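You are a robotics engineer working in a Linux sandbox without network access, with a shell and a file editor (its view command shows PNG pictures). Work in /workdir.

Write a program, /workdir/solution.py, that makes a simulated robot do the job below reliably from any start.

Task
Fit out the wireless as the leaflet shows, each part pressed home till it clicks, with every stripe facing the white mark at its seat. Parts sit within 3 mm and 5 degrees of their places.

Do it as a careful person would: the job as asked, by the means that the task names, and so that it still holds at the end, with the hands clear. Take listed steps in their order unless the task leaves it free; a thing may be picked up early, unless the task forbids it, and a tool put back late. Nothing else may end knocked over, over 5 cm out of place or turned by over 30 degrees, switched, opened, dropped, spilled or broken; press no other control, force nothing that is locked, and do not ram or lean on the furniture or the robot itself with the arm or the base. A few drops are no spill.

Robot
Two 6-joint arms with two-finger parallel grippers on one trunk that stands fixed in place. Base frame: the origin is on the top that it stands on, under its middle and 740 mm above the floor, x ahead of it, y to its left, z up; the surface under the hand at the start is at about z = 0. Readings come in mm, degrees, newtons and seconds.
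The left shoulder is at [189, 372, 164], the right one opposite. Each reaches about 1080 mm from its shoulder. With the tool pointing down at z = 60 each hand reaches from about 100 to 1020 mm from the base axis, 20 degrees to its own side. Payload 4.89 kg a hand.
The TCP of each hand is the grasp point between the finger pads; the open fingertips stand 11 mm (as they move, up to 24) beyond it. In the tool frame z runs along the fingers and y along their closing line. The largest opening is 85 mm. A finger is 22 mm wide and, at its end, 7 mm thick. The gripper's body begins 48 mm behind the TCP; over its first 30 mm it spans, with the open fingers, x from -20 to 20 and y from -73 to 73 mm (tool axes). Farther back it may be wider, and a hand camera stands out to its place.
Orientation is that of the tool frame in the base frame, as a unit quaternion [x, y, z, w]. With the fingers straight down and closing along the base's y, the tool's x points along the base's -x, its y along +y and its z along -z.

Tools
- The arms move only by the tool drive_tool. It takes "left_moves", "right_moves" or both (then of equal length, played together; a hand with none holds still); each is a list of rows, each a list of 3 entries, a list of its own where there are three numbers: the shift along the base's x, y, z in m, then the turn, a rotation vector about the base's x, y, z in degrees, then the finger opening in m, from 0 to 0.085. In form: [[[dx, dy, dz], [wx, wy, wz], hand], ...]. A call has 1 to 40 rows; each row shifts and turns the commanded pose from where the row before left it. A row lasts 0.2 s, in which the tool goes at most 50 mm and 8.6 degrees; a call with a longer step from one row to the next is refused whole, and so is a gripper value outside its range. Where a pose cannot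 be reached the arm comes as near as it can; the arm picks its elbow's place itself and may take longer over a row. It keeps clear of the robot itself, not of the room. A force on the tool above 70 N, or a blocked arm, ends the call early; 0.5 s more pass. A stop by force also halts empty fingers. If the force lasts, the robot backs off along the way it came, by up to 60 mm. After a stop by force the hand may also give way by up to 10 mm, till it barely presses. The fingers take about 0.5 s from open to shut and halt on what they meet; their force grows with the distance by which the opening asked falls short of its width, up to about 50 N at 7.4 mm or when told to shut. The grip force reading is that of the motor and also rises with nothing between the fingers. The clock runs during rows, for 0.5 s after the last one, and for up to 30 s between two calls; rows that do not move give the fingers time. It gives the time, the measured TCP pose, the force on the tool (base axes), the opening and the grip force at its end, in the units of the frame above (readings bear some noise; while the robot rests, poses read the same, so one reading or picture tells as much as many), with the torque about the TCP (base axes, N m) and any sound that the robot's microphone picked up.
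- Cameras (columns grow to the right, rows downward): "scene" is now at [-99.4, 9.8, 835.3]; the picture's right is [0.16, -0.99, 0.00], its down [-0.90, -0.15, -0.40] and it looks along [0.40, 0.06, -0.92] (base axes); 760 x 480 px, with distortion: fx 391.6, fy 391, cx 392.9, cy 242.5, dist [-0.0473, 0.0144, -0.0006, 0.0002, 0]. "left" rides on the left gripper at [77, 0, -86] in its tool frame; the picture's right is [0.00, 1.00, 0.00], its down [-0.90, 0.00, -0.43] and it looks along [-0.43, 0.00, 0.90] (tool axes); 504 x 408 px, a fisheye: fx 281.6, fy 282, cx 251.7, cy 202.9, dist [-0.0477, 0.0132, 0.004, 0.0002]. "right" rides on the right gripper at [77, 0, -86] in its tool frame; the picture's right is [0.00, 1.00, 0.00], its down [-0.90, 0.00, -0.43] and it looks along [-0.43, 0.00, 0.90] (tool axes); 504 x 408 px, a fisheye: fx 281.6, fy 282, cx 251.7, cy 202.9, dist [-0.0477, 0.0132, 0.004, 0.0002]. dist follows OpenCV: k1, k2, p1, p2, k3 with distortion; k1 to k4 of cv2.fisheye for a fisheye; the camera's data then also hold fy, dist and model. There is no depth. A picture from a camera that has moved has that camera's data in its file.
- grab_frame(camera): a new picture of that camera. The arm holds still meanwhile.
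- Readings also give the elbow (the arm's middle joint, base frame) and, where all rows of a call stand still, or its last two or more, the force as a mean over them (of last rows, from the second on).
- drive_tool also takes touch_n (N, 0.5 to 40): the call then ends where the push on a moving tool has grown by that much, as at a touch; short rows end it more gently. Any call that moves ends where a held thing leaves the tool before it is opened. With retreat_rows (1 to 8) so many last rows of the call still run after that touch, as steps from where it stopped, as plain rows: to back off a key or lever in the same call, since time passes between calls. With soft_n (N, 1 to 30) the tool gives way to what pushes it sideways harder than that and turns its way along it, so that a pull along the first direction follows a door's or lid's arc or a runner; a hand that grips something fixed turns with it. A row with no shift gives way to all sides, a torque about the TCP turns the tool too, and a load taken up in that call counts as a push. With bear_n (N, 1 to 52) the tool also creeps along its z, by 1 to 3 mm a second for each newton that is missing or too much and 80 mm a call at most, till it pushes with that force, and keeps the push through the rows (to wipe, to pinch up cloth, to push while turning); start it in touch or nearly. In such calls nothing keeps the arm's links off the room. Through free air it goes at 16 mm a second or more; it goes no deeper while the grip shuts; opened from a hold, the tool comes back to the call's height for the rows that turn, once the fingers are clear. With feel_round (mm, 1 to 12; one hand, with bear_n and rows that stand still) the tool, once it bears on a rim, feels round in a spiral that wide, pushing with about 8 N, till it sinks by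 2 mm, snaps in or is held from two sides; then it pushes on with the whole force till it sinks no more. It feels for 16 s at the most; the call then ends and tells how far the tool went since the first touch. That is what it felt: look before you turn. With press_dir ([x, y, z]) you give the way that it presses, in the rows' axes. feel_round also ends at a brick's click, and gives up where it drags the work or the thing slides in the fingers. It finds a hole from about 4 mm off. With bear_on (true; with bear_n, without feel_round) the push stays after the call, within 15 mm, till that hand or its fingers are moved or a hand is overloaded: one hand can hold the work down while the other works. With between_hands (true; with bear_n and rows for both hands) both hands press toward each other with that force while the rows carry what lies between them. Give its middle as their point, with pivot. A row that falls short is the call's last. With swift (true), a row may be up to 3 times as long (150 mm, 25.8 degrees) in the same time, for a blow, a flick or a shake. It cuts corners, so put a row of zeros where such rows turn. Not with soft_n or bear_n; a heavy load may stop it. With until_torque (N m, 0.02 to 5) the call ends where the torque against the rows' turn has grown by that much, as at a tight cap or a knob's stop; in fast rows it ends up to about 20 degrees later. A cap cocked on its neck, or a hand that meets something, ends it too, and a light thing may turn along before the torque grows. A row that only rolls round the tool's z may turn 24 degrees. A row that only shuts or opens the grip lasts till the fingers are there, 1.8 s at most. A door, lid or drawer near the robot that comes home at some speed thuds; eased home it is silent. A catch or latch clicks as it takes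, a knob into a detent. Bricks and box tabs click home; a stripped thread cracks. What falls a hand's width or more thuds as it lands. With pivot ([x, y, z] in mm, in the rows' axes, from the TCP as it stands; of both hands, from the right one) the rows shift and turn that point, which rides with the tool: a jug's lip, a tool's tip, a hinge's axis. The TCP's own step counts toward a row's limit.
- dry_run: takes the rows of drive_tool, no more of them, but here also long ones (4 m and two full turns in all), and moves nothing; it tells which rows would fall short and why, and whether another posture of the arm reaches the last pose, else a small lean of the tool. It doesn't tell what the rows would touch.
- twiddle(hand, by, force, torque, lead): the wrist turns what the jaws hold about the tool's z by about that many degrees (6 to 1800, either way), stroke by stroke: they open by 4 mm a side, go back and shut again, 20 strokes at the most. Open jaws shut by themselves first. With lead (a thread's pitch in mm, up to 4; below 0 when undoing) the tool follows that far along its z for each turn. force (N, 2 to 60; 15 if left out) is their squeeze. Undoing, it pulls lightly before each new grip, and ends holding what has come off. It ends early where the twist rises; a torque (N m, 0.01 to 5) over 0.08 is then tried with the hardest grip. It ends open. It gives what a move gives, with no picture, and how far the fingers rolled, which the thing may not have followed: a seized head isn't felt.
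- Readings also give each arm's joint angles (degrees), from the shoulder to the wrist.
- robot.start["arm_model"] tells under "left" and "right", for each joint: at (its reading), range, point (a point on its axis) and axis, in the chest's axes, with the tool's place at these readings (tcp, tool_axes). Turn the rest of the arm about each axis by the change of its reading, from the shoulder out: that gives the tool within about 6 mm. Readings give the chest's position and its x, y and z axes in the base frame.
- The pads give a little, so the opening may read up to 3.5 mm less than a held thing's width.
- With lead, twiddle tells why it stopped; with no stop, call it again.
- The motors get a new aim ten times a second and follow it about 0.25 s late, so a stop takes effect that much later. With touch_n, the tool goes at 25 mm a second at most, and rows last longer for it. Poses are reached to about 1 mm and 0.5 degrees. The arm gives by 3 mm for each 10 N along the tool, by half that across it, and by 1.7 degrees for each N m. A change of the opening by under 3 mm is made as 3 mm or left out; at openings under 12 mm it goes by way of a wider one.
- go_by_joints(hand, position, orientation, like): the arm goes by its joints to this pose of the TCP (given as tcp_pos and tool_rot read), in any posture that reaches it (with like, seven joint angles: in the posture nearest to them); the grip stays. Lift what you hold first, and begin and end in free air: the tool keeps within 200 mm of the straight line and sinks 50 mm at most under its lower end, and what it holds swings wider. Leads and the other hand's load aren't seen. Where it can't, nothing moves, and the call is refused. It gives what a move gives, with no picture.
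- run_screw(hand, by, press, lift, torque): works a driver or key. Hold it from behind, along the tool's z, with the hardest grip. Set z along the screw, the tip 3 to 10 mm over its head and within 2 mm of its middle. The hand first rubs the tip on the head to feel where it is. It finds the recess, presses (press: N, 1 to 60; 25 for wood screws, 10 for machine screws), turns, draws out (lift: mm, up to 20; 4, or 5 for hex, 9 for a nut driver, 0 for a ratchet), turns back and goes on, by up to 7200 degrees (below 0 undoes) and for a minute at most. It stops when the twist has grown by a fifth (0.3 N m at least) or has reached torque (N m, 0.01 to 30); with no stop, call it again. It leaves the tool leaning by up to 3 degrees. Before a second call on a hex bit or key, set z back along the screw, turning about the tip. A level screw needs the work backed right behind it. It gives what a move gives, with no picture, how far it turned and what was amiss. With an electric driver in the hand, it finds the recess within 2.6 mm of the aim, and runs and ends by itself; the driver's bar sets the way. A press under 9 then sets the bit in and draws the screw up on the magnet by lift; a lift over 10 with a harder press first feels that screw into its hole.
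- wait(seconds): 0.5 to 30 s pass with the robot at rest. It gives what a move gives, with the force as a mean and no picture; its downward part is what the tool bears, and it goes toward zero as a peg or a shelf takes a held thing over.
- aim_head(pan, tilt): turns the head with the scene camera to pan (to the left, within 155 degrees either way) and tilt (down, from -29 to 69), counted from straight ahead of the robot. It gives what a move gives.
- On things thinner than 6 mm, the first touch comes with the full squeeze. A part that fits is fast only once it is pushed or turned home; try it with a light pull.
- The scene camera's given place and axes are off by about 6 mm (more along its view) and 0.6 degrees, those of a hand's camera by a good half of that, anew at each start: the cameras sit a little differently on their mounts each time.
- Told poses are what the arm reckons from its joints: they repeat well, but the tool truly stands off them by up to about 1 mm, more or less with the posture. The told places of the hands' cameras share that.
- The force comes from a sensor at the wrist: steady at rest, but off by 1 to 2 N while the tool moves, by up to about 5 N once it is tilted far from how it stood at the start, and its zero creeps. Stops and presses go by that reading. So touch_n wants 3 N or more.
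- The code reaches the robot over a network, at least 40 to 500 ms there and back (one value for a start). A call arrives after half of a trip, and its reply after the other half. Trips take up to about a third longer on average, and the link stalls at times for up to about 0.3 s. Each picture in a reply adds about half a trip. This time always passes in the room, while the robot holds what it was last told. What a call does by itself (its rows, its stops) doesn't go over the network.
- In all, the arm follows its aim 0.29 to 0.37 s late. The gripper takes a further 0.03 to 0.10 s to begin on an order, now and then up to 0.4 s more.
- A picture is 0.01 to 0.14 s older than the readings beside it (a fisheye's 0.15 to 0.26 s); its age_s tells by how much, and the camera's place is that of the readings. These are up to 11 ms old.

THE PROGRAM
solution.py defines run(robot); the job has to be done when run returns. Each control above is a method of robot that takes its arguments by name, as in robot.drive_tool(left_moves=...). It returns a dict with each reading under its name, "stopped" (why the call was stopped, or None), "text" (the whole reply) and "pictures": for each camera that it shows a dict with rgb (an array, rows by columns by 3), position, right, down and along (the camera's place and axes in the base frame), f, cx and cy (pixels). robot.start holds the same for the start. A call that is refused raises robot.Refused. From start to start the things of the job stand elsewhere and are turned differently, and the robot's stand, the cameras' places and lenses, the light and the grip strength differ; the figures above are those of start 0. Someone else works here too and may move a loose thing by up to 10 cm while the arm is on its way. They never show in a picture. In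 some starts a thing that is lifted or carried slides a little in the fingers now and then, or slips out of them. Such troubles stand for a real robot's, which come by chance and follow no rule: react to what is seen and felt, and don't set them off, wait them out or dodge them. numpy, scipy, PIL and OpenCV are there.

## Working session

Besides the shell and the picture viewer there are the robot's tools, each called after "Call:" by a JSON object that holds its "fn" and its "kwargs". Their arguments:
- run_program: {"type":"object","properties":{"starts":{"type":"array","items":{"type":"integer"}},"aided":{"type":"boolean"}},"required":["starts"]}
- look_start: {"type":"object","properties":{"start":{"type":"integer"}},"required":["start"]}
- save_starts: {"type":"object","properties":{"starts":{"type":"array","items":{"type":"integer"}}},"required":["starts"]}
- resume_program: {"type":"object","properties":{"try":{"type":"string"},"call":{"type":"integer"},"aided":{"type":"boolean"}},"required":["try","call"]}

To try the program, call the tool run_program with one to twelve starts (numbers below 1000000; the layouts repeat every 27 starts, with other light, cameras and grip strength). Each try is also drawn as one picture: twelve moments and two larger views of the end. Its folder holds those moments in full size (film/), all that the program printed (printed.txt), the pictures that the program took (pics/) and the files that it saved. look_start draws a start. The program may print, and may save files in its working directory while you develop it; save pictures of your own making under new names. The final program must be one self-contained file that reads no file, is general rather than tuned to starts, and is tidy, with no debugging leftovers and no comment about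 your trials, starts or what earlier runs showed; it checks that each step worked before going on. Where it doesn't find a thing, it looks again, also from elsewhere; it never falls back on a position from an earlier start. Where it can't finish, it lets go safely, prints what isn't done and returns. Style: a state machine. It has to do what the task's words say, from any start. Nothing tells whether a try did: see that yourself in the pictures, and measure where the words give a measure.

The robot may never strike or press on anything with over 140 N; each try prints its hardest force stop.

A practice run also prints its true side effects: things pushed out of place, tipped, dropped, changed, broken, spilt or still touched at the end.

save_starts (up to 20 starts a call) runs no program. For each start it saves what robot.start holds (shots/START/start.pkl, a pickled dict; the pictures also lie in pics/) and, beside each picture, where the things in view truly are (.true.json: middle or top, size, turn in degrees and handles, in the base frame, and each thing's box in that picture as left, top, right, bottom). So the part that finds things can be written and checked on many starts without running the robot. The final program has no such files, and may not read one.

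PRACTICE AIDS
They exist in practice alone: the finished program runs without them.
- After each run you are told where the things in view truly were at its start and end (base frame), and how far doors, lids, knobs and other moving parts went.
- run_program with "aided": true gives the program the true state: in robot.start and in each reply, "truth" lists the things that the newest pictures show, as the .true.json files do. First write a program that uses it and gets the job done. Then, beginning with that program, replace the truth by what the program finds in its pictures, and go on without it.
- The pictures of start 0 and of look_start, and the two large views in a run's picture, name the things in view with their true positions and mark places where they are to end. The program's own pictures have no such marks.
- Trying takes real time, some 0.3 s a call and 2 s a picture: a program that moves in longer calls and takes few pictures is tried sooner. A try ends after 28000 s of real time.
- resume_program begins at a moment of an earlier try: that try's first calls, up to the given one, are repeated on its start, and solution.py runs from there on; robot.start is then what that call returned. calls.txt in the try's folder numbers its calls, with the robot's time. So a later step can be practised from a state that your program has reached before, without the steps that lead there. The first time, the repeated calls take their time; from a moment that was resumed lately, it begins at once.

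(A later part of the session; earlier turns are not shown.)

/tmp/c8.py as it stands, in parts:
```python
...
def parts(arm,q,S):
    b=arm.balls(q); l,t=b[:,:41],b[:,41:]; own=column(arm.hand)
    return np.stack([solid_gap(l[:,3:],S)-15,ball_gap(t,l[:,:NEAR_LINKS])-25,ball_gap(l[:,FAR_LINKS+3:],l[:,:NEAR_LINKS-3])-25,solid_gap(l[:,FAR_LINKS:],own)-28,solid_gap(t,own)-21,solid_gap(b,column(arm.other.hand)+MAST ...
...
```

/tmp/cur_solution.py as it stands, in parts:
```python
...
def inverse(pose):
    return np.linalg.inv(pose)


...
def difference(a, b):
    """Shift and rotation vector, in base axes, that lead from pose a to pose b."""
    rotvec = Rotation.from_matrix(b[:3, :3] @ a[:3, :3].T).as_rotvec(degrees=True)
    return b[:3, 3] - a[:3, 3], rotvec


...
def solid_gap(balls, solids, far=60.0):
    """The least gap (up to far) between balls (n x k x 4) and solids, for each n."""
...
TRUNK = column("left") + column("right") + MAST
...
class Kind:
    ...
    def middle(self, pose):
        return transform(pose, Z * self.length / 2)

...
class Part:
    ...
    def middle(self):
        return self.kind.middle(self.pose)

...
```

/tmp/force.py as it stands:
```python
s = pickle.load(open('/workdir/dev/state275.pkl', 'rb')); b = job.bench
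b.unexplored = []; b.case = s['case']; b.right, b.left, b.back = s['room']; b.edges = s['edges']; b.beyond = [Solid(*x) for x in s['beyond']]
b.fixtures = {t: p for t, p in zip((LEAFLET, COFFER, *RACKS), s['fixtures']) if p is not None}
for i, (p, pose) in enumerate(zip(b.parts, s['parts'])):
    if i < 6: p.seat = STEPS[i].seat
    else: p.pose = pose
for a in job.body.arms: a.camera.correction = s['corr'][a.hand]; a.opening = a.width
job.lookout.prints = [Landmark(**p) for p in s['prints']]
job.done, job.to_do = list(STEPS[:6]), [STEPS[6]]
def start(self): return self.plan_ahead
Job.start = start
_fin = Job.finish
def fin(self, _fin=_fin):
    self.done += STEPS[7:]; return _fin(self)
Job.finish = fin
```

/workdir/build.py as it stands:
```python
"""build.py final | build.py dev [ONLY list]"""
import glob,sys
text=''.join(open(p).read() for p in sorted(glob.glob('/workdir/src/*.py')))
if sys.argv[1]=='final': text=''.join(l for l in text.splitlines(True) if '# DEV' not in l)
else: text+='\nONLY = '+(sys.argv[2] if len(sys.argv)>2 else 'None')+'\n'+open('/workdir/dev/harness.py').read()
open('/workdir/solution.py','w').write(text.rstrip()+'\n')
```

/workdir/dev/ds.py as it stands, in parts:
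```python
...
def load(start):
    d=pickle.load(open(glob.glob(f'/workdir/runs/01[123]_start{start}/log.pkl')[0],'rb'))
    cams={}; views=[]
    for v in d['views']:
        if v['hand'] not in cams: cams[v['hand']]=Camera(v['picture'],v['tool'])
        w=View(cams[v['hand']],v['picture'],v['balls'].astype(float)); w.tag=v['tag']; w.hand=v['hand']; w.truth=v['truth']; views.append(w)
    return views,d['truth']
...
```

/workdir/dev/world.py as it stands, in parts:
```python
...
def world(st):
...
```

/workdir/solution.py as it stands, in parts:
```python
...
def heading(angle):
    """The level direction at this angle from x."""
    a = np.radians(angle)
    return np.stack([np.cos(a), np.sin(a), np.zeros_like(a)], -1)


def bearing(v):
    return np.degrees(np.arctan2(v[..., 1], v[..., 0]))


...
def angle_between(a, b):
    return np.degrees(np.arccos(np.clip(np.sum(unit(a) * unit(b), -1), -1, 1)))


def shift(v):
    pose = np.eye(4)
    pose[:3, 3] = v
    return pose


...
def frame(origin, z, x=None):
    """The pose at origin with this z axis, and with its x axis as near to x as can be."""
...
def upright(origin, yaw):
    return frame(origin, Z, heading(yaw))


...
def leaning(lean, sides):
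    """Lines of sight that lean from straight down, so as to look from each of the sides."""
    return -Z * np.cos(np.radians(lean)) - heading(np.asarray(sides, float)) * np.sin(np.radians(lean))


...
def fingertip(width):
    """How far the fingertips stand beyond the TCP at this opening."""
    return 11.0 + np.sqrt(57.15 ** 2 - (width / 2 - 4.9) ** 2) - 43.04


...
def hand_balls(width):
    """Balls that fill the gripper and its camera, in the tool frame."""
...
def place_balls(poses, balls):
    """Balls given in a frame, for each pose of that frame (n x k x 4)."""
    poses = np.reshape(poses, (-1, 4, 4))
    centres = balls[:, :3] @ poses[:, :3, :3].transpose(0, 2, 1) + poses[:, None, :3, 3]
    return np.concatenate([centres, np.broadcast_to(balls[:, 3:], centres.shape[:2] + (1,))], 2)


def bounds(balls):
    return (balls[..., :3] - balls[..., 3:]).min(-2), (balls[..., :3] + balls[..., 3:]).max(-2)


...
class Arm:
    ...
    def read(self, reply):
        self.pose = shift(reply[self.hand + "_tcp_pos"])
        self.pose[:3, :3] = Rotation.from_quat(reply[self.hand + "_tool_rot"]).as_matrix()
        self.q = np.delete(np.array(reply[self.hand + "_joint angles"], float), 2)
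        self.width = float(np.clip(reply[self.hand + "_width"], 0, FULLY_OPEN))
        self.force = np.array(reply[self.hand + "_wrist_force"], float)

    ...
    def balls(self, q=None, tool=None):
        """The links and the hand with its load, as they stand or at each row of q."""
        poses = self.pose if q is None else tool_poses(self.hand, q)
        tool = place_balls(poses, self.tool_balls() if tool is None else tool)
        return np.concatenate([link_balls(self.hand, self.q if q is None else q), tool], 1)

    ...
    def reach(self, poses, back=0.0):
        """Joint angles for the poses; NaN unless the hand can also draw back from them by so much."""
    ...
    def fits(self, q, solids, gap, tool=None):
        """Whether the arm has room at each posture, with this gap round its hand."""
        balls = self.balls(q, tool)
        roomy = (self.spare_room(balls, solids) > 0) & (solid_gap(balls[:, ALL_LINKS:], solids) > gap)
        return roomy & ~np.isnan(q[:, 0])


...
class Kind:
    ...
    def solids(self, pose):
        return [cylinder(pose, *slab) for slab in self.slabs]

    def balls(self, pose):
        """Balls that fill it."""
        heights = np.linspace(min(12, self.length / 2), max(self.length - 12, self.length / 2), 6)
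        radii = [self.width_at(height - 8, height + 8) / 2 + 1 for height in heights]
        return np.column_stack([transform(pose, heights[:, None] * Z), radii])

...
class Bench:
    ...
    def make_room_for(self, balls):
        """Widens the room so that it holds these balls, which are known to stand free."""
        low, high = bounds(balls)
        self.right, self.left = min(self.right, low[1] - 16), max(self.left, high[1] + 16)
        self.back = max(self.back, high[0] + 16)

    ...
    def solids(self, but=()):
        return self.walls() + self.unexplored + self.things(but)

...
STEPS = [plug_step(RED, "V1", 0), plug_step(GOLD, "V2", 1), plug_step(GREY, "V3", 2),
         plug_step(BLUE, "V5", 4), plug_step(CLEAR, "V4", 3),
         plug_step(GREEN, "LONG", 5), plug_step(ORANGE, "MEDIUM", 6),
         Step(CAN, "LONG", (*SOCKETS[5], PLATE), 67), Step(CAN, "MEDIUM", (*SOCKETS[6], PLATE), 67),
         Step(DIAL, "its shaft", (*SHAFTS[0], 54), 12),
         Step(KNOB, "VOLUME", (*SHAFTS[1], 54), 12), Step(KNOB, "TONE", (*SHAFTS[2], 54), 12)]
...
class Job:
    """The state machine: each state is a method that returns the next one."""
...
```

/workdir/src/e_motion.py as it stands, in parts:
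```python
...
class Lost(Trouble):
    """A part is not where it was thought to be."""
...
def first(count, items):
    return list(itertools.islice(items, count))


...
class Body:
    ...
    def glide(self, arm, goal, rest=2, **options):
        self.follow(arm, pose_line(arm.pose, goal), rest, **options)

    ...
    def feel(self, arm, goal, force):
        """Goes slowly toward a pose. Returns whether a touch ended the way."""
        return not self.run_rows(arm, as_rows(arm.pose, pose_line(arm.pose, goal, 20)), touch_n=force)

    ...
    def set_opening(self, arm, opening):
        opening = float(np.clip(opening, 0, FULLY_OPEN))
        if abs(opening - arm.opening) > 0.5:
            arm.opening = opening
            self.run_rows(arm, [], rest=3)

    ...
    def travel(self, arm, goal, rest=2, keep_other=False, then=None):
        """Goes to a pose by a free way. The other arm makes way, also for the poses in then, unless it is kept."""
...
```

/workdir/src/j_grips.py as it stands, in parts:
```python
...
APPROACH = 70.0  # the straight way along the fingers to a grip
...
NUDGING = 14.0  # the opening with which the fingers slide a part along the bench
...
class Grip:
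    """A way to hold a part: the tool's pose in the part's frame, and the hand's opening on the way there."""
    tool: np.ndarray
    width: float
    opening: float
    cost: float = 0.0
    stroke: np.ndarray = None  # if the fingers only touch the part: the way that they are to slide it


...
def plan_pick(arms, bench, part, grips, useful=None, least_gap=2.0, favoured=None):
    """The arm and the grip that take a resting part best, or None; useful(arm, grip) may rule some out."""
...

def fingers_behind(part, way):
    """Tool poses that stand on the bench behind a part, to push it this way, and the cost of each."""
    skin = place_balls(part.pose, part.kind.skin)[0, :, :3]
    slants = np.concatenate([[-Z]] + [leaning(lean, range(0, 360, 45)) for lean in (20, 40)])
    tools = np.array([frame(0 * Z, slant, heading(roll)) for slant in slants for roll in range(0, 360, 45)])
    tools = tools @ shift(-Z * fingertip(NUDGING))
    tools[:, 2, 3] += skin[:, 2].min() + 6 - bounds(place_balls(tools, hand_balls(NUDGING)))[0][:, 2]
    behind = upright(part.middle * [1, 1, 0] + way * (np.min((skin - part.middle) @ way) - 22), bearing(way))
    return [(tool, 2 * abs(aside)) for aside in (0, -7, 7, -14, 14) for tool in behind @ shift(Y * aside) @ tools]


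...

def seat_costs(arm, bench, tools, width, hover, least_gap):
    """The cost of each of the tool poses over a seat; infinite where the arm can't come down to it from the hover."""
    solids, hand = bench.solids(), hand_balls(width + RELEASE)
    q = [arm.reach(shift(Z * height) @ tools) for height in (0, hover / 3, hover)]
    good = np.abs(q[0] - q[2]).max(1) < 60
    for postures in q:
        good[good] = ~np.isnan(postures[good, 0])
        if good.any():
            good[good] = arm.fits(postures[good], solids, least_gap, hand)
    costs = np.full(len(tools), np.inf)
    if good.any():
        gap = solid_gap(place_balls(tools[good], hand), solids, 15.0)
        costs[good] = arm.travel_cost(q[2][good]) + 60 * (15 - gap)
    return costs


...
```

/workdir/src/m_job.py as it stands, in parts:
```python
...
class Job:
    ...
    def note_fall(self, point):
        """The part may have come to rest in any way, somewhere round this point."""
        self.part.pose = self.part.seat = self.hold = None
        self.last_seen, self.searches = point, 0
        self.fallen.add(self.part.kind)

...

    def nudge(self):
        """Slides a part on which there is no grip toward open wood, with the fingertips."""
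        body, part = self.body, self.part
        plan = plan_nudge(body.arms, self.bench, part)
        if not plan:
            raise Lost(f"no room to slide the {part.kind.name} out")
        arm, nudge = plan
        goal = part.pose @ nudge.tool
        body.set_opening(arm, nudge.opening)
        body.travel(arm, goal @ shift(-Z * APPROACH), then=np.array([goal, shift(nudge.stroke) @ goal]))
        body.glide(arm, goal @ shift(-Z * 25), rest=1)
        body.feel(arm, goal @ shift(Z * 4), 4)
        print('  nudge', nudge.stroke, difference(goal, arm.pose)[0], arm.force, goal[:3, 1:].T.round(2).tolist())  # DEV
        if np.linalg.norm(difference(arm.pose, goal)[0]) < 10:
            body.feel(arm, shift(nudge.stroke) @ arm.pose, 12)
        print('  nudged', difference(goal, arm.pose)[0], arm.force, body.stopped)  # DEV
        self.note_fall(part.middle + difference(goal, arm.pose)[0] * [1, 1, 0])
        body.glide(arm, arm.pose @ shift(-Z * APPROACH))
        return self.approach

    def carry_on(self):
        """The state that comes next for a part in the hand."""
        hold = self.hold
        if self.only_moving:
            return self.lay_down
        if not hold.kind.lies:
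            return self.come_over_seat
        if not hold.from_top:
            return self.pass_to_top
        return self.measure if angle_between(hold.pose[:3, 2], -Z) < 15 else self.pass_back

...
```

View /workdir/runs/057_start275/film.png

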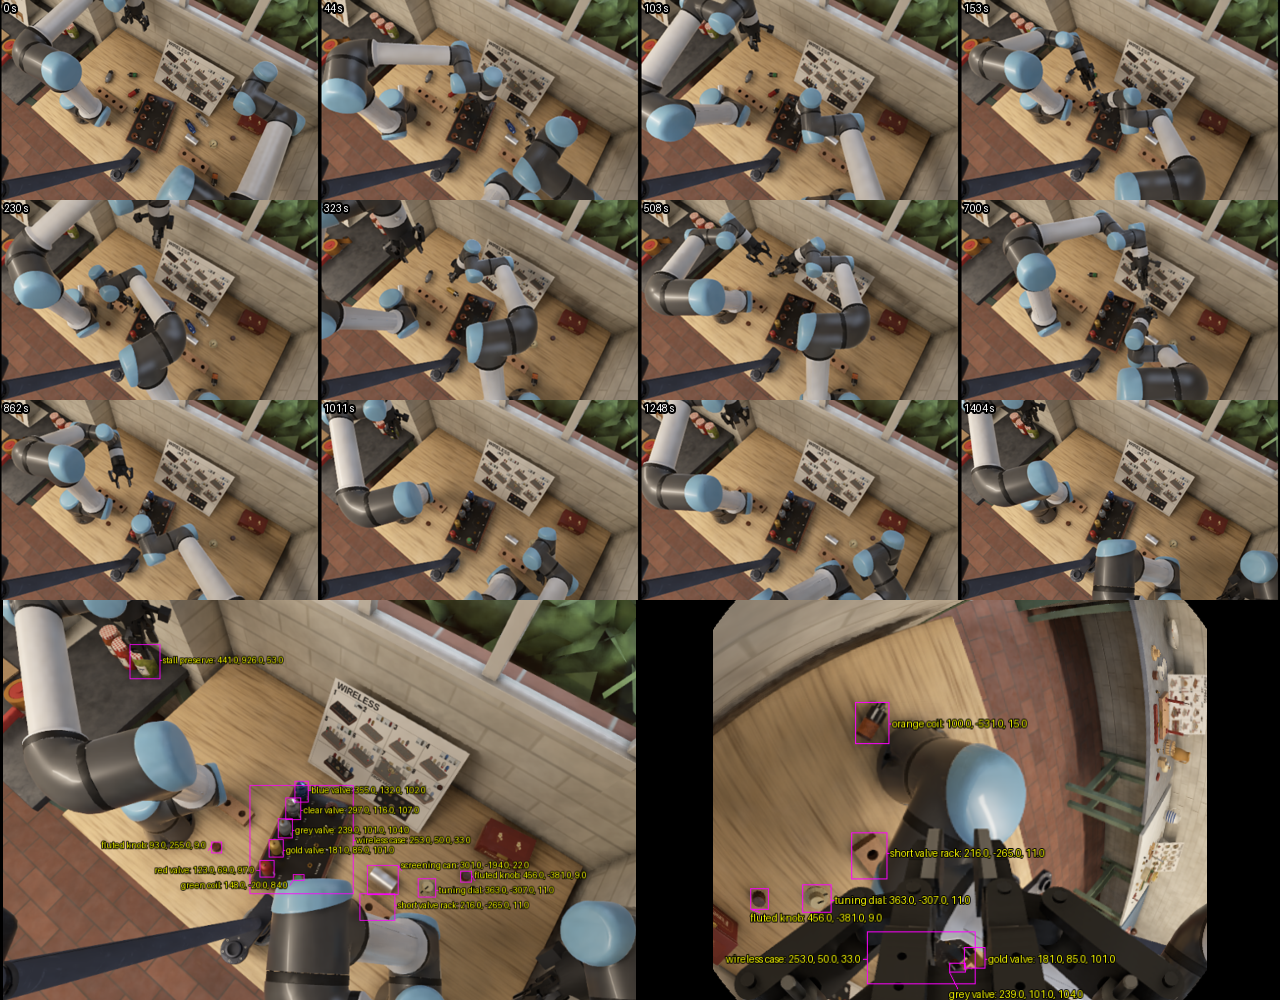

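```bash
cd /workdir && cat dev/world.py | head -60; sed -n 1,135p src/e_motion.py
```

```text
exec(open('/workdir/dev/ds.py').read())
exec(open('/workdir/dev/mock.py').read())
K={'red':RED,'gold':GOLD,'grey':GREY,'blue':BLUE,'clear':CLEAR,'green':GREEN,'orange':ORANGE,'screening':CAN,'tuning':DIAL,'fluted':KNOB}
poses=pickle.load(open('/workdir/dev/poses.pkl','rb')); calib=pickle.load(open('/workdir/dev/calib.pkl','rb'))
def world(st):
    T=pickle.load(open(glob.glob(f'/workdir/runs/01[123]_start{st}/log.pkl')[0],'rb'))['truth']
    b=Bench(); b.unexplored=[]; b.case=calib[st][0]; up=lambda t:upright([*t['centre'][:2],0],t['yaw'])
    b.fixtures[LEAFLET]=up(tfind(T,'leaflet')[0]); c=[t for t in T if 'coffer' in t['name']][0]; b.fixtures[COFFER]=upright([*c['centre'][:2],0],-84)
    b.fixtures[RACKS[0]]=up(tfind(T,'long valve rack')[0])@shift(-30*X); b.fixtures[RACKS[1]]=up(tfind(T,'short valve rack')[0])
    b.right=c['centre'][1]-220; b.left=max(540,c['centre'][1]+1135); b.edges=(min(b.right,-540),b.left)
    order=[RED,GOLD,GREY,BLUE,CLEAR,GREEN,ORANGE,CAN,DIAL,KNOB]
    b.parts=sorted([Part(K[n],shift(np.r_[(c-K[n].middle(P))[:2],0])@P) for n,P,c in poses[st]],key=lambda p:order.index(p.kind))
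    return b,Body(Mock(globals(),st),b)


# ---------------------------------------------------------------- moving

class Trouble(Exception):
    """A step did not work out."""


class Lost(Trouble):
    """A part is not where it was thought to be."""


class Wedged(Trouble):
    """A part lies where no hand can grip it."""


class Shifted(Trouble):
    """A part does not sit in the hand as it was thought to."""


class NoWay(Trouble):
    """No free way leads to a pose; nothing has been run into."""


NO_BALLS = np.zeros((0, 4))
TRANSIT_GAP, ARMS_GAP = 25.0, 32.0
GIVE = 0.43  # mm that an arm gives for each newton of a downward push
HARDEST_PUSH = 52.0
CRAMPED = np.array([10, 10, 10, 10, 25, 6])  # degrees from the limits
STRETCHED = 28.0  # degrees of the elbow
SHOULDER_GAP, LINK_GAP, FOREARM_GAP = 6.0, 15.0, 40.0  # the forearm is stouter than its balls
PARKED = np.array([[j1, j2, j3, j2 + j3, 90.0, 0.0] for j1 in range(-80, 81, 10)
                   for j2 in (-25, -10, 0, 8, 20) for j3 in (30, 50, 70, 90, 105) if 10 < j2 + j3 < 95])


class Arm:
    """What is known of one arm: its readings, the opening it was told and what it holds."""

    def __init__(self, hand, start):
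        self.hand, self.other = hand, None
        self.read(start)
        self.opening, self.load = FULLY_OPEN, NO_BALLS
        self.shunned = []  # postures that were tried in vain
        self.caution = 0.0  # added to the margins once the arm has fallen short
        self.stop = JOINT_LOW[0]  # how far the first joint can swing outward once all parts are seated
        self.camera = Camera(start["pictures"][hand], self.pose)
        self.side = 1 if hand == "left" else -1

    def read(self, reply):
        self.pose = shift(reply[self.hand + "_tcp_pos"])
        self.pose[:3, :3] = Rotation.from_quat(reply[self.hand + "_tool_rot"]).as_matrix()
        self.q = np.delete(np.array(reply[self.hand + "_joint angles"], float), 2)
        self.width = float(np.clip(reply[self.hand + "_width"], 0, FULLY_OPEN))
        self.force = np.array(reply[self.hand + "_wrist_force"], float)

    @property
    def roll(self):
        """How far the last joint is turned about the tool's z."""
        return -self.side * self.q[5]

    def tool_balls(self):
        return np.concatenate([hand_balls(self.width), self.load])

    def balls(self, q=None, tool=None):
        """The links and the hand with its load, as they stand or at each row of q."""
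        poses = self.pose if q is None else tool_poses(self.hand, q)
        tool = place_balls(poses, self.tool_balls() if tool is None else tool)
        return np.concatenate([link_balls(self.hand, self.q if q is None else q), tool], 1)

    def room_to_robot(self, balls):
        """Room beyond the margins that the links and the hand need to the robot's body."""
        links, tool, own = balls[:, :ALL_LINKS], balls[:, ALL_LINKS:], column(self.hand)
        return np.min([ball_gap(tool, links[:, :NEAR_LINKS]) - 25,
                       ball_gap(links[:, FAR_LINKS + 3:], links[:, :NEAR_LINKS - 3]) - 25,
                       solid_gap(links[:, FAR_LINKS:], own) - 28, solid_gap(tool, own) - 21,
                       solid_gap(balls, column(self.other.hand) + MAST) - 22], 0) - self.caution

    def spare_room(self, balls, solids):
        """The least of that room and of what the links have to spare to the solids."""
        return np.min([self.room_to_robot(balls), solid_gap(balls[:, 3:ALL_LINKS], solids) - LINK_GAP,
                       solid_gap(balls[:, 2:3], solids) - SHOULDER_GAP,
                       solid_gap(balls[:, FOREARM_BALLS], solids) - FOREARM_GAP], 0)

    def find_stop(self, solids):
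        """Notes how far outward the shoulder can swing before it meets one of the solids."""
        q = np.outer(np.arange(JOINT_LOW[0], 30), np.eye(6)[0])
        barred = solid_gap(link_balls(self.hand, q)[:, 2:3], solids) < SHOULDER_GAP + 2
        self.stop = q[barred, 0].max(initial=JOINT_LOW[0])

    def at_ease(self, q, spare=0.0):
        """Whether each posture is neither past the stop nor stretched out, with so much to spare."""
        return (q[..., 0] >= self.stop + spare) & (q[..., 2] > STRETCHED + spare)

    def travel_cost(self, q):
        """The length of the way to each posture, with extras for those near the joints' limits or not at ease."""
        cramped = np.maximum(CRAMPED - np.minimum(q - JOINT_LOW, JOINT_HIGH - q), 0).sum(-1)
        return np.linalg.norm((q - self.q) * JOINT_TRAVEL, axis=-1) + 25 * cramped + 2e4 * ~self.at_ease(q)

    def reach(self, poses, back=0.0):
        """Joint angles for the poses; NaN unless the hand can also draw back from them by so much."""
        q = joint_angles(self.hand, poses)
        if back:
            q[~(np.abs(joint_angles(self.hand, poses @ shift(-Z * back)) - q).max(1) < 60)] = np.nan
        for posture in self.shunned:
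            q[np.abs(q - posture)[:, :5].max(1) < 12] = np.nan
        return q

    def fits(self, q, solids, gap, tool=None):
        """Whether the arm has room at each posture, with this gap round its hand."""
        balls = self.balls(q, tool)
        roomy = (self.spare_room(balls, solids) > 0) & (solid_gap(balls[:, ALL_LINKS:], solids) > gap)
        return roomy & ~np.isnan(q[:, 0])


def first(count, items):
    return list(itertools.islice(items, count))


def in_order(costs, test, most=1500):
    """The indices that pass the test, the cheapest first; the test is given them in batches."""
    order = np.argsort(costs)[:min(most, np.isfinite(costs).sum())]
    for begin in range(0, len(order), 40):
        batch = order[begin:begin + 40]
        yield from batch[test(batch)]


def joint_line(a, b, step):
    count = max(1, int(np.ceil(np.linalg.norm((b - a) * JOINT_TRAVEL) / step)))
    return a + np.arange(1, count + 1)[:, None] / count * (b - a)


def pose_line(a, b, step=45.0):
    move, rotvec = difference(a, b)
    return between(a, b, max(1, int(np.ceil(max(np.linalg.norm(move) / step, np.linalg.norm(rotvec) / 8)))))
```

```bash
cd /workdir && python3 build.py dev >/dev/null; head -5 dev/ds.py; cat > dev/push2.py <<'E'
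import sys
_a=sys.argv[1:]; sys.argv=sys.argv[:1]
exec(open('/workdir/dev/world.py').read())
cases=pickle.load(open('/tmp/foot1.pkl','rb'))+pickle.load(open('/tmp/foot2.pkl','rb'))
print(len(cases))
def setup(st,k,pose):
    b,body=world(st); job=Job(body.robot); job.bench,job.body=b,body; part=b.parts[k]
    for a in body.arms: b.make_room_for(a.balls()[0])
    for i in range(k): b.parts[i].pose,b.parts[i].seat=None,STEPS[i].seat
    part.mouth_known=True; part.pose=pose; job.step,job.part=STEPS[k],part
    return b,body,job,part
if _a and _a[0]=='x':
  for st,k,pose in cases[:1]:
    b,body,job,part=setup(st,k,pose); print(st,part.kind.name,part.middle,bearing(pose[:3,2]),b.right)
    skin=place_balls(part.pose,part.kind.skin)[0,:,:3]; solids=b.solids(but=[part]); own=part.kind.solids(pose)
    for OP in (14,0):
      slants=np.concatenate([[-Z]]+[leaning(l,range(0,360,20)) for l in (15,30,45,60,70)])
      tools=np.array([frame(0*Z,s,heading(r)) for s in slants for r in range(0,360,30)])@shift(-Z*fingertip(OP))
      tools[:,2,3]+=skin[:,2].min()+8-bounds(place_balls(tools,hand_balls(OP)))[0][:,2]
      for ang in range(0,360,15):
        way=heading(ang); n=0; lean=[]
        for back in (14,22):
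          for aside in (0,-8,8,-16,16):
            T=upright(part.middle*[1,1,0]+way*(np.min((skin-part.middle)@way)-back),ang)@shift(Y*aside)@tools
            for arm in body.arms:
                q=arm.reach(T,40); ok=~np.isnan(q[:,0])
                if ok.any():
                    ok[ok]=arm.fits(q[ok],solids+own,1.0,hand_balls(OP))
                    n+=ok.sum(); lean+=[(arm.hand[0],aside,int(round(x))) for x in angle_between(T[ok,:3,2],-Z)]
        if n: print(OP,ang,n,sorted(set(lean))[:12],flush=True)
E
time python3 dev/push2.py x; cp final_051.py solution.py
```

```text
import glob,pickle,sys,time,numpy as np,cv2
from PIL import Image
_src=''.join(open(p).read() for p in sorted(glob.glob('/workdir/src/*.py')))
open('/tmp/cur_solution.py','w').write(_src)
exec(compile(_src,'/tmp/cur_solution.py','exec'))
14
5 orange coil [ 123.         -505.           15.69828212] 26.0 -645.0
14 30 19 [('r', -16, 45), ('r', -16, 60), ('r', -8, 45)]
14 45 27 [('l', -16, 60), ('l', -16, 70), ('l', -8, 70), ('r', -16, 70), ('r', -8, 70), ('r', 0, 60)]
14 60 134 [('l', -16, 45), ('l', 8, 60), ('l', 8, 70), ('r', -16, 45), ('r', -16, 60), ('r', -16, 70), ('r', -8, 45), ('r', -8, 60), ('r', -8, 70), ('r', 0, 60), ('r', 0, 70), ('r', 8, 70)]
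14 75 176 [('l', -16, 45), ('l', -16, 60), ('l', -16, 70), ('l', -8, 45), ('l', -8, 60), ('l', 0, 60), ('r', -16, 60), ('r', -16, 70), ('r', -8, 60), ('r', -8, 70), ('r', 0, 60), ('r', 0, 70)]
14 90 344 [('l', -16, 45), ('l', -16, 60), ('l', -16, 70), ('l', -8, 45), ('l', -8, 60), ('l', -8, 70), ('l', 0, 45), ('l', 0, 60), ('l', 0, 70), ('l', 8, 45), ('l', 8, 60), ('l', 8, 70)]
14 105 636 [('l', -16, 30), ('l', -16, 45), ('l', -16, 60), ('l', -16, 70), ('l', -8, 45), ('l', -8, 60), ('l', -8, 70), ('l', 0, 45), ('l', 0, 60), ('l', 0, 70), ('l', 8, 45), ('l', 8, 60)]
14 120 506 [('l', -16, 30), ('l', -16, 45), ('l', -16, 60), ('l', -16, 70), ('l', -8, 30), ('l', -8, 45), ('l', -8, 60), ('l', -8, 70), ('l', 0, 30), ('l', 0, 45), ('l', 0, 60), ('l', 0, 70)]
14 135 808 [('l', -16, 30), ('l', -16, 45), ('l', -16, 60), ('l', -16, 70), ('l', -8, 30), ('l', -8, 45), ('l', -8, 60), ('l', -8, 70), ('l', 0, 30), ('l', 0, 45), ('l', 0, 60), ('l', 0, 70)]
14 150 1160 [('l', -16, 30), ('l', -16, 45), ('l', -16, 60), ('l', -16, 70), ('l', -8, 30), ('l', -8, 45), ('l', -8, 60), ('l', -8, 70), ('l', 0, 30), ('l', 0, 45), ('l', 0, 60), ('l', 0, 70)]
14 165 1538 [('l', -16, 30), ('l', -16, 45), ('l', -16, 60), ('l', -16, 70), ('l', -8, 30), ('l', -8, 45), ('l', -8, 60), ('l', -8, 70), ('l', 0, 30), ('l', 0, 45), ('l', 0, 60), ('l', 0, 70)]
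14 180 1597 [('l', -16, 30), ('l', -16, 45), ('l', -16, 60), ('l', -16, 70), ('l', -8, 30), ('l', -8, 45), ('l', -8, 60), ('l', -8, 70), ('l', 0, 30), ('l', 0, 45), ('l', 0, 60), ('l', 0, 70)]
14 195 1633 [('l', -16, 15), ('l', -16, 30), ('l', -16, 45), ('l', -16, 60), ('l', -16, 70), ('l', -8, 30), ('l', -8, 45), ('l', -8, 60), ('l', -8, 70), ('l', 0, 30), ('l', 0, 45), ('l', 0, 60)]
14 210 1390 [('l', -16, 30), ('l', -16, 45), ('l', -16, 60), ('l', -16, 70), ('l', -8, 30), ('l', -8, 45), ('l', -8, 60), ('l', -8, 70), ('l', 0, 30), ('l', 0, 45), ('l', 0, 60), ('l', 0, 70)]
14 225 862 [('l', -8, 70), ('l', 0, 30), ('l', 0, 45), ('l', 0, 60), ('l', 0, 70), ('l', 8, 30), ('l', 8, 45), ('l', 8, 60), ('l', 8, 70), ('l', 16, 15), ('l', 16, 30), ('l', 16, 45)]
14 240 289 [('l', 8, 60), ('l', 8, 70), ('l', 16, 30), ('l', 16, 45), ('l', 16, 60), ('l', 16, 70), ('r', 8, 45), ('r', 8, 60), ('r', 8, 70), ('r', 16, 30), ('r', 16, 45), ('r', 16, 60)]
0 30 26 [('r', -16, 45), ('r', -16, 60)]
0 45 34 [('l', -16, 45), ('l', -16, 60), ('l', -16, 70), ('l', -8, 70), ('r', -16, 70), ('r', -8, 70), ('r', 0, 60)]
0 60 149 [('l', -16, 45), ('l', 8, 70), ('l', 16, 70), ('r', -16, 45), ('r', -16, 60), ('r', -16, 70), ('r', -8, 45), ('r', -8, 60), ('r', -8, 70), ('r', 0, 60), ('r', 0, 70), ('r', 8, 70)]
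0 75 209 [('l', -16, 45), ('l', -16, 60), ('l', -16, 70), ('l', -8, 45), ('l', -8, 60), ('l', -8, 70), ('l', 0, 60), ('r', -16, 60), ('r', -16, 70), ('r', -8, 60), ('r', -8, 70), ('r', 0, 60)]
0 90 364 [('l', -16, 45), ('l', -16, 60), ('l', -16, 70), ('l', -8, 45), ('l', -8, 60), ('l', -8, 70), ('l', 0, 45), ('l', 0, 60), ('l', 0, 70), ('l', 8, 45), ('l', 8, 60), ('l', 8, 70)]
0 105 679 [('l', -16, 30), ('l', -16, 45), ('l', -16, 60), ('l', -16, 70), ('l', -8, 45), ('l', -8, 60), ('l', -8, 70), ('l', 0, 45), ('l', 0, 60), ('l', 0, 70), ('l', 8, 45), ('l', 8, 60)]
0 120 557 [('l', -16, 30), ('l', -16, 45), ('l', -16, 60), ('l', -16, 70), ('l', -8, 30), ('l', -8, 45), ('l', -8, 60), ('l', -8, 70), ('l', 0, 30), ('l', 0, 45), ('l', 0, 60), ('l', 0, 70)]
0 135 857 [('l', -16, 30), ('l', -16, 45), ('l', -16, 60), ('l', -16, 70), ('l', -8, 30), ('l', -8, 45), ('l', -8, 60), ('l', -8, 70), ('l', 0, 30), ('l', 0, 45), ('l', 0, 60), ('l', 0, 70)]
0 150 1196 [('l', -16, 30), ('l', -16, 45), ('l', -16, 60), ('l', -16, 70), ('l', -8, 30), ('l', -8, 45), ('l', -8, 60), ('l', -8, 70), ('l', 0, 30), ('l', 0, 45), ('l', 0, 60), ('l', 0, 70)]
0 165 1545 [('l', -16, 30), ('l', -16, 45), ('l', -16, 60), ('l', -16, 70), ('l', -8, 30), ('l', -8, 45), ('l', -8, 60), ('l', -8, 70), ('l', 0, 30), ('l', 0, 45), ('l', 0, 60), ('l', 0, 70)]
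0 180 1603 [('l', -16, 30), ('l', -16, 45), ('l', -16, 60), ('l', -16, 70), ('l', -8, 30), ('l', -8, 45), ('l', -8, 60), ('l', -8, 70), ('l', 0, 30), ('l', 0, 45), ('l', 0, 60), ('l', 0, 70)]
0 195 1649 [('l', -16, 15), ('l', -16, 30), ('l', -16, 45), ('l', -16, 60), ('l', -16, 70), ('l', -8, 30), ('l', -8, 45), ('l', -8, 60), ('l', -8, 70), ('l', 0, 30), ('l', 0, 45), ('l', 0, 60)]
0 210 1469 [('l', -16, 30), ('l', -16, 45), ('l', -16, 60), ('l', -16, 70), ('l', -8, 30), ('l', -8, 45), ('l', -8, 60), ('l', -8, 70), ('l', 0, 30), ('l', 0, 45), ('l', 0, 60), ('l', 0, 70)]
0 225 1004 [('l', -8, 45), ('l', -8, 60), ('l', -8, 70), ('l', 0, 30), ('l', 0, 45), ('l', 0, 60), ('l', 0, 70), ('l', 8, 30), ('l', 8, 45), ('l', 8, 60), ('l', 8, 70), ('l', 16, 15)]
0 240 406 [('l', 8, 45), ('l', 8, 60), ('l', 8, 70), ('l', 16, 30), ('l', 16, 45), ('l', 16, 60), ('l', 16, 70), ('r', 8, 45), ('r', 8, 60), ('r', 8, 70), ('r', 16, 30), ('r', 16, 45)]
real	2m2.252s
user	2m0.132s
sys	0m2.267s
```

```bash
cd /workdir && python3 - <<'E'
import re
p='src/j_grips.py'; s=open(p).read()
a=s.index('def fingers_behind'); b=s.index('def seat_costs')
new='''def freeing_strokes(bench, part):
    """Free ways for a part to slide forward out of a tight place; those that gain most room, lengthwise, first."""
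    skin, solids = place_balls(part.pose, part.kind.skin)[0], bench.solids(but=[part])[1:] + bench.beyond + TRUNK
    strokes = []
    for angle, far in itertools.product(range(0, 360, 15), (60, 100)):
        way = heading(bearing(part.pose[:3, 2]) + angle)
        gaps = solid_gap(place_balls([shift(way * done) for done in np.arange(0, far + 1, 10)], skin), solids)
        if way[0] > -0.3 and gaps.min() > min(gaps[0], 8) - 4 and gaps[-1] > gaps[0] + 10:
            strokes.append((gaps[-1] + 30 * abs(way @ part.pose[:3, 2]), way * far))
    return [stroke for _, stroke in sorted(strokes, key=lambda item: -item[0])]


def pushes(part, stroke):
    """Ways for the fingers to stand just over the bench behind a part that is to slide by this stroke."""
    skin, way = place_balls(part.pose, part.kind.skin)[0, :, :3], stroke / np.linalg.norm(stroke)
    slants = np.concatenate([[-Z]] + [leaning(lean, range(0, 360, 20)) for lean in (25, 45, 60)])
    tools = np.array([frame(0 * Z, slant, heading(roll)) for slant in slants for roll in range(0, 360, 30)])
    tools = tools @ shift(-Z * fingertip(NUDGING))
    tools[:, 2, 3] += skin[:, 2].min() + 7 - bounds(place_balls(tools, hand_balls(NUDGING)))[0][:, 2]
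    behind = upright(part.middle * [1, 1, 0] + way * (np.min((skin - part.middle) @ way) - 20), bearing(way))
    return [Grip(tool, NUDGING, NUDGING, 2 * abs(aside)) for aside in (0, -8, 8, -16, 16)
            for tool in inverse(part.pose) @ behind @ shift(Y * aside) @ tools]


def plan_nudge(arms, bench, part):
    """The arm and the tool's poses at both ends of a push that brings a part out of a tight place, or None."""
    solids = bench.solids(but=[part])

    def goes_through(stroke, arm, push):
        tools = np.array([shift(share * stroke) for share in np.linspace(0, 1, 9)]) @ part.pose @ push.tool
        q = arm.reach(np.concatenate([tools, tools[-1:] @ shift(-Z * APPROACH)]))
        return arm.fits(q, solids, 1.0, hand_balls(NUDGING)).all()

    for stroke in freeing_strokes(bench, part):
        plan = plan_pick(arms, bench, part, pushes(part, stroke), partial(goes_through, stroke))
        if plan:
            return plan[0], part.pose @ plan[1].tool, shift(stroke) @ part.pose @ plan[1].tool
    return None


'''
s=s[:a]+new+s[b:]
s=s.replace("    stroke: np.ndarray = None  # if the fingers only touch the part: the way that they are to slide it\n","")
open(p,'w').write(s)
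p='src/m_job.py'; s=open(p).read()
a=s.index('    def nudge(self):'); b=s.index('    def carry_on(self):')
new='''    def nudge(self):
        """Pushes a part on which there is no grip toward open wood, with the fingertips."""
        body, part = self.body, self.part
        plan = plan_nudge(body.arms, self.bench, part)
        if not plan:
            raise Lost(f"no room to push the {part.kind.name} out")
        arm, behind, beyond = plan
        body.set_opening(arm, NUDGING)
        body.travel(arm, behind @ shift(-Z * APPROACH), then=np.array([behind, beyond]))
        body.glide(arm, behind @ shift(-Z * 45), rest=1)
        if not body.feel(arm, behind, 6):
            print('  nudge', difference(behind, beyond)[0], difference(behind, arm.pose)[0], arm.force, behind[:3, 1:].T.round(2).tolist())  # DEV
            body.feel(arm, beyond, 12)
        print('  nudged', difference(behind, arm.pose)[0], arm.force, body.stopped)  # DEV
        self.note_fall(part.middle + difference(behind, arm.pose)[0] * [1, 1, 0])
        body.glide(arm, arm.pose @ shift(-Z * APPROACH))
        return self.approach

'''
s=s[:a]+new+s[b:]
open(p,'w').write(s)
E
cat >> dev/push2.py <<'E'
if _a and _a[0]=='p':
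  for st,k,pose in cases[int(_a[1])::2]:
    b,body,job,part=setup(st,k,pose); t=time.time()
    plan=plan_nudge(body.arms,b,part); t=time.time()-t; r=None
    if plan:
        d=difference(plan[1],plan[2])[0]; m=part.middle; part.pose=shift(d*(1-15/np.linalg.norm(d)))@pose
        try: job.plan_pick(); r='GRIP'
        except Trouble: r='none'
        print(st,part.kind.name,m.round(),round(float(bearing(pose[:3,2]))),plan[0].hand,d.round(),plan[1][:3,2].round(2),r,round(t),flush=True)
    else: print(st,part.kind.name,part.middle.round(),round(float(bearing(pose[:3,2]))),'no plan',len(freeing_strokes(b,part)),round(t),flush=True)
E
sed -n '/def feel/,/^    def [a-z]*(/p;/def glide/,/^    def [a-z]*(/p' src/e_motion.py
(timeout 400 python3 dev/push2.py p 0 > /tmp/p0.txt 2>&1 & timeout 400 python3 dev/push2.py p 1 > /tmp/p1.txt 2>&1; wait); cat /tmp/p0.txt /tmp/p1.txt
```

```text
    def glide(self, arm, goal, rest=2, **options):
        self.follow(arm, pose_line(arm.pose, goal), rest, **options)

    def settle(self, arm, goal):
    def feel(self, arm, goal, force):
        """Goes slowly toward a pose. Returns whether a touch ended the way."""
        return not self.run_rows(arm, as_rows(arm.pose, pose_line(arm.pose, goal, 20)), touch_n=force)

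    def push_home(self, arm, free, most_way):
        """Pushes down harder and harder, yielding sideways, till a click. Free is the force read in free air.

        Returns whether it clicked; it gives up once the hand has sunk by most_way, or at the hardest push.
        """
        top = arm.pose[2, 3]
        while not self.clicked() and arm.force[2] - free[2] < HARDEST_PUSH and top - arm.pose[2, 3] < most_way:
            step = np.append(np.clip(0.05 * (arm.force - free)[:2], -0.4, 0.4), -2.0)
            if not self.run_rows(arm, [(step, np.zeros(3))] * 2, rest=1):
                break
            print('  push', round(arm.pose[2, 3] - top, 1), arm.force, self.heard)  # DEV
        self.ease_off(arm, free)
        return self.clicked()

    def ease_off(self, arm, free):
        """Raises the hand till it no longer pushes down."""
        self.run_rows(arm, [(Z * (GIVE * max(arm.force[2] - free[2], 0) + 0.4), np.zeros(3))], rest=2)

    def swivel(self, arm, axis, angle, step=4.0, **options):
14
5 orange coil [ 123. -505.   16.] 26 no plan 17 16
15 grey valve [ 72. 319.  17.] -156 left [99. 15.  0.] [-0.23  0.67 -0.71] GRIP 3
11 green coil [ 44. 319.  16.] 175 right [ 82. -58.   0.] [ 0.38  0.18 -0.91] GRIP 1
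7 grey valve [100. 311.  17.] -161 no plan 10 11
5 knob [113. 338.   9.] 0 no plan 8 11
10 gold valve [133. 341.  15.] 28 no plan 0 0
20 red valve [135. 356.  15.] 56 no plan 2 29
14
11 knob [ 141. -356.    9.] 0 left [-26.  97.   0.] [-0.3  -0.3  -0.91] GRIP 8
10 dial [ 154. -369.   10.] 0 right [  0. 100.   0.] [-0.85 -0.15 -0.5 ] GRIP 1
23 gold valve [163. 470.  15.] 107 left [13. 58.  0.] [-0.8   0.34 -0.5 ] GRIP 2
17 knob [ 152. -461.    9.] 0 right [-26. -97.   0.] [-0.84 -0.22 -0.5 ] GRIP 1
3 can [107. 321.  22.] -169 left [98. 19.  0.] [-0.31  0.81 -0.5 ] GRIP 1
5 orange coil [ 155. -378.   16.] 133 right [ 68. -73.   0.] [-0.43 -0.56 -0.71] GRIP 2
6 knob [  99. -328.    9.] 0 left [60.  0.  0.] [-0.07 -0.42 -0.91] GRIP 22
```

```bash
cd /workdir && cat >> dev/push2.py <<'E'
if _a and _a[0]=='d':
  for i in map(int,_a[1:]):
    st,k,pose=cases[i]; b,body,job,part=setup(st,k,pose); print(st,part.kind.name,part.middle.round(),round(float(bearing(pose[:3,2]))))
    solids=b.solids(but=[part]); own=part.kind.solids(pose); hand=hand_balls(NUDGING)
    print(' gaps',solid_gap(place_balls(pose,part.kind.skin),TRUNK),solid_gap(place_balls(pose,part.kind.skin),solids[1:]))
    for stroke in freeing_strokes(b,part):
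        T=pose@np.array([g.tool for g in pushes(part,stroke)]); out=[]
        for arm in body.arms:
            n=[]; q=arm.reach(T); ok=~np.isnan(q[:,0]); n.append(ok.sum())
            def filt(P,sol):
                if ok.any():
                    q=arm.reach(P[ok]); good=~np.isnan(q[:,0])
                    if good.any(): good[good]=arm.fits(q[good],sol,1.0,hand)
                    ok[ok.copy()]=good
                n.append(int(ok.sum()))
            filt(T,solids+own); filt(T@shift(-Z*40),solids); filt(T@shift(-Z*70),solids)
            for sh in (.25,.5,.75,1): filt(shift(stroke*sh)@T,solids)
            filt(shift(stroke)@T@shift(-Z*70),solids)
            out.append(n)
        print('  ',round(float(bearing(stroke))),round(np.linalg.norm(stroke)),out,flush=True)
E
(python3 dev/push2.py d 0 10 > /tmp/p0.txt 2>&1 & python3 dev/push2.py d 6 8 12 > /tmp/p1.txt 2>&1; wait); cat /tmp/p0.txt /tmp/p1.txt | sed 's/np.int64//g'
```

```text
14
5 orange coil [ 123. -505.   16.] 26
 gaps [13.01572404] [60.]
   11 100 [[(1329), 0, 0, 0, 0, 0, 0, 0, 0], [(633), 0, 0, 0, 0, 0, 0, 0, 0]]
   -4 100 [[(1480), 0, 0, 0, 0, 0, 0, 0, 0], [(536), 0, 0, 0, 0, 0, 0, 0, 0]]
   26 100 [[(1300), 0, 0, 0, 0, 0, 0, 0, 0], [(715), 4, 0, 0, 0, 0, 0, 0, 0]]
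   -19 60 [[(1482), 0, 0, 0, 0, 0, 0, 0, 0], [(560), 0, 0, 0, 0, 0, 0, 0, 0]]
   -19 100 [[(1482), 0, 0, 0, 0, 0, 0, 0, 0], [(560), 0, 0, 0, 0, 0, 0, 0, 0]]
   -4 60 [[(1480), 0, 0, 0, 0, 0, 0, 0, 0], [(536), 0, 0, 0, 0, 0, 0, 0, 0]]
   -34 60 [[(1629), 0, 0, 0, 0, 0, 0, 0, 0], [(681), 0, 0, 0, 0, 0, 0, 0, 0]]
   -34 100 [[(1629), 0, 0, 0, 0, 0, 0, 0, 0], [(681), 0, 0, 0, 0, 0, 0, 0, 0]]
   -94 60 [[(1775), 0, 0, 0, 0, 0, 0, 0, 0], [(902), 0, 0, 0, 0, 0, 0, 0, 0]]
   11 60 [[(1329), 0, 0, 0, 0, 0, 0, 0, 0], [(633), 0, 0, 0, 0, 0, 0, 0, 0]]
   -49 60 [[(1612), 0, 0, 0, 0, 0, 0, 0, 0], [(720), 0, 0, 0, 0, 0, 0, 0, 0]]
   -79 60 [[(1653), 0, 0, 0, 0, 0, 0, 0, 0], [(853), 0, 0, 0, 0, 0, 0, 0, 0]]
   41 100 [[(1230), 0, 0, 0, 0, 0, 0, 0, 0], [(820), 0, 0, 0, 0, 0, 0, 0, 0]]
   -64 60 [[(1651), 0, 0, 0, 0, 0, 0, 0, 0], [(750), 0, 0, 0, 0, 0, 0, 0, 0]]
   26 60 [[(1300), 0, 0, 0, 0, 0, 0, 0, 0], [(715), 4, 0, 0, 0, 0, 0, 0, 0]]
   -49 100 [[(1612), 0, 0, 0, 0, 0, 0, 0, 0], [(720), 0, 0, 0, 0, 0, 0, 0, 0]]
   -64 100 [[(1651), 0, 0, 0, 0, 0, 0, 0, 0], [(750), 0, 0, 0, 0, 0, 0, 0, 0]]
10 gold valve [133. 341.  15.] 28
 gaps [13.41370343] [51.65080616]
14
7 grey valve [100. 311.  17.] -161
 gaps [22.73664554] [60.]
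   -101 60 [[(1048), 0, 0, 0, 0, 0, 0, 0, 0], [(2388), 0, 0, 0, 0, 0, 0, 0, 0]]
   -101 100 [[(1048), 0, 0, 0, 0, 0, 0, 0, 0], [(2388), 0, 0, 0, 0, 0, 0, 0, 0]]
   -86 60 [[(1057), 0, 0, 0, 0, 0, 0, 0, 0], [(2484), 0, 0, 0, 0, 0, 0, 0, 0]]
   -86 100 [[(1057), 0, 0, 0, 0, 0, 0, 0, 0], [(2484), 0, 0, 0, 0, 0, 0, 0, 0]]
   -56 60 [[(1040), 0, 0, 0, 0, 0, 0, 0, 0], [(2496), 0, 0, 0, 0, 0, 0, 0, 0]]
   -41 60 [[(1001), 0, 0, 0, 0, 0, 0, 0, 0], [(2509), 0, 0, 0, 0, 0, 0, 0, 0]]
   -71 60 [[(1062), 0, 0, 0, 0, 0, 0, 0, 0], [(2452), 0, 0, 0, 0, 0, 0, 0, 0]]
   -26 60 [[(976), 0, 0, 0, 0, 0, 0, 0, 0], [(2551), 0, 0, 0, 0, 0, 0, 0, 0]]
   -71 100 [[(1062), 0, 0, 0, 0, 0, 0, 0, 0], [(2452), 0, 0, 0, 0, 0, 0, 0, 0]]
   -56 100 [[(1040), 0, 0, 0, 0, 0, 0, 0, 0], [(2496), 0, 0, 0, 0, 0, 0, 0, 0]]
5 knob [113. 338.   9.] 0
 gaps [8.78272096] [60.]
   -105 100 [[(1090), 0, 0, 0, 0, 0, 0, 0, 0], [(2321), 0, 0, 0, 0, 0, 0, 0, 0]]
   -90 60 [[(1037), 0, 0, 0, 0, 0, 0, 0, 0], [(2349), 0, 0, 0, 0, 0, 0, 0, 0]]
   -90 100 [[(1037), 0, 0, 0, 0, 0, 0, 0, 0], [(2349), 0, 0, 0, 0, 0, 0, 0, 0]]
   -105 60 [[(1090), 0, 0, 0, 0, 0, 0, 0, 0], [(2321), 0, 0, 0, 0, 0, 0, 0, 0]]
   -75 60 [[(1039), 0, 0, 0, 0, 0, 0, 0, 0], [(2384), 0, 0, 0, 0, 0, 0, 0, 0]]
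   -75 100 [[(1039), 0, 0, 0, 0, 0, 0, 0, 0], [(2384), 0, 0, 0, 0, 0, 0, 0, 0]]
   -60 60 [[(1035), 0, 0, 0, 0, 0, 0, 0, 0], [(2393), 0, 0, 0, 0, 0, 0, 0, 0]]
   -45 60 [[(1045), 0, 0, 0, 0, 0, 0, 0, 0], [(2392), 0, 0, 0, 0, 0, 0, 0, 0]]
20 red valve [135. 356.  15.] 56
 gaps [7.39107574] [23.33797153]
   56 100 [[(1508), 542, 462, 462, 228, 72, 2, 0, 0], [(2655), 548, 512, 491, 213, 57, 4, 0, 0]]
   41 100 [[(1335), 326, 255, 248, 137, 55, 0, 0, 0], [(2616), 221, 195, 187, 76, 39, 2, 0, 0]]
```

```bash
cd /workdir && rm -rf src_nudge && cp -r src src_nudge && rm -rf src && cp -r src_051 src && python3 build.py final && cmp solution.py final_051.py && echo same; ls dev/force.py 2>&1
```

```text
same
ls: cannot access 'dev/force.py': No such file or directory
```

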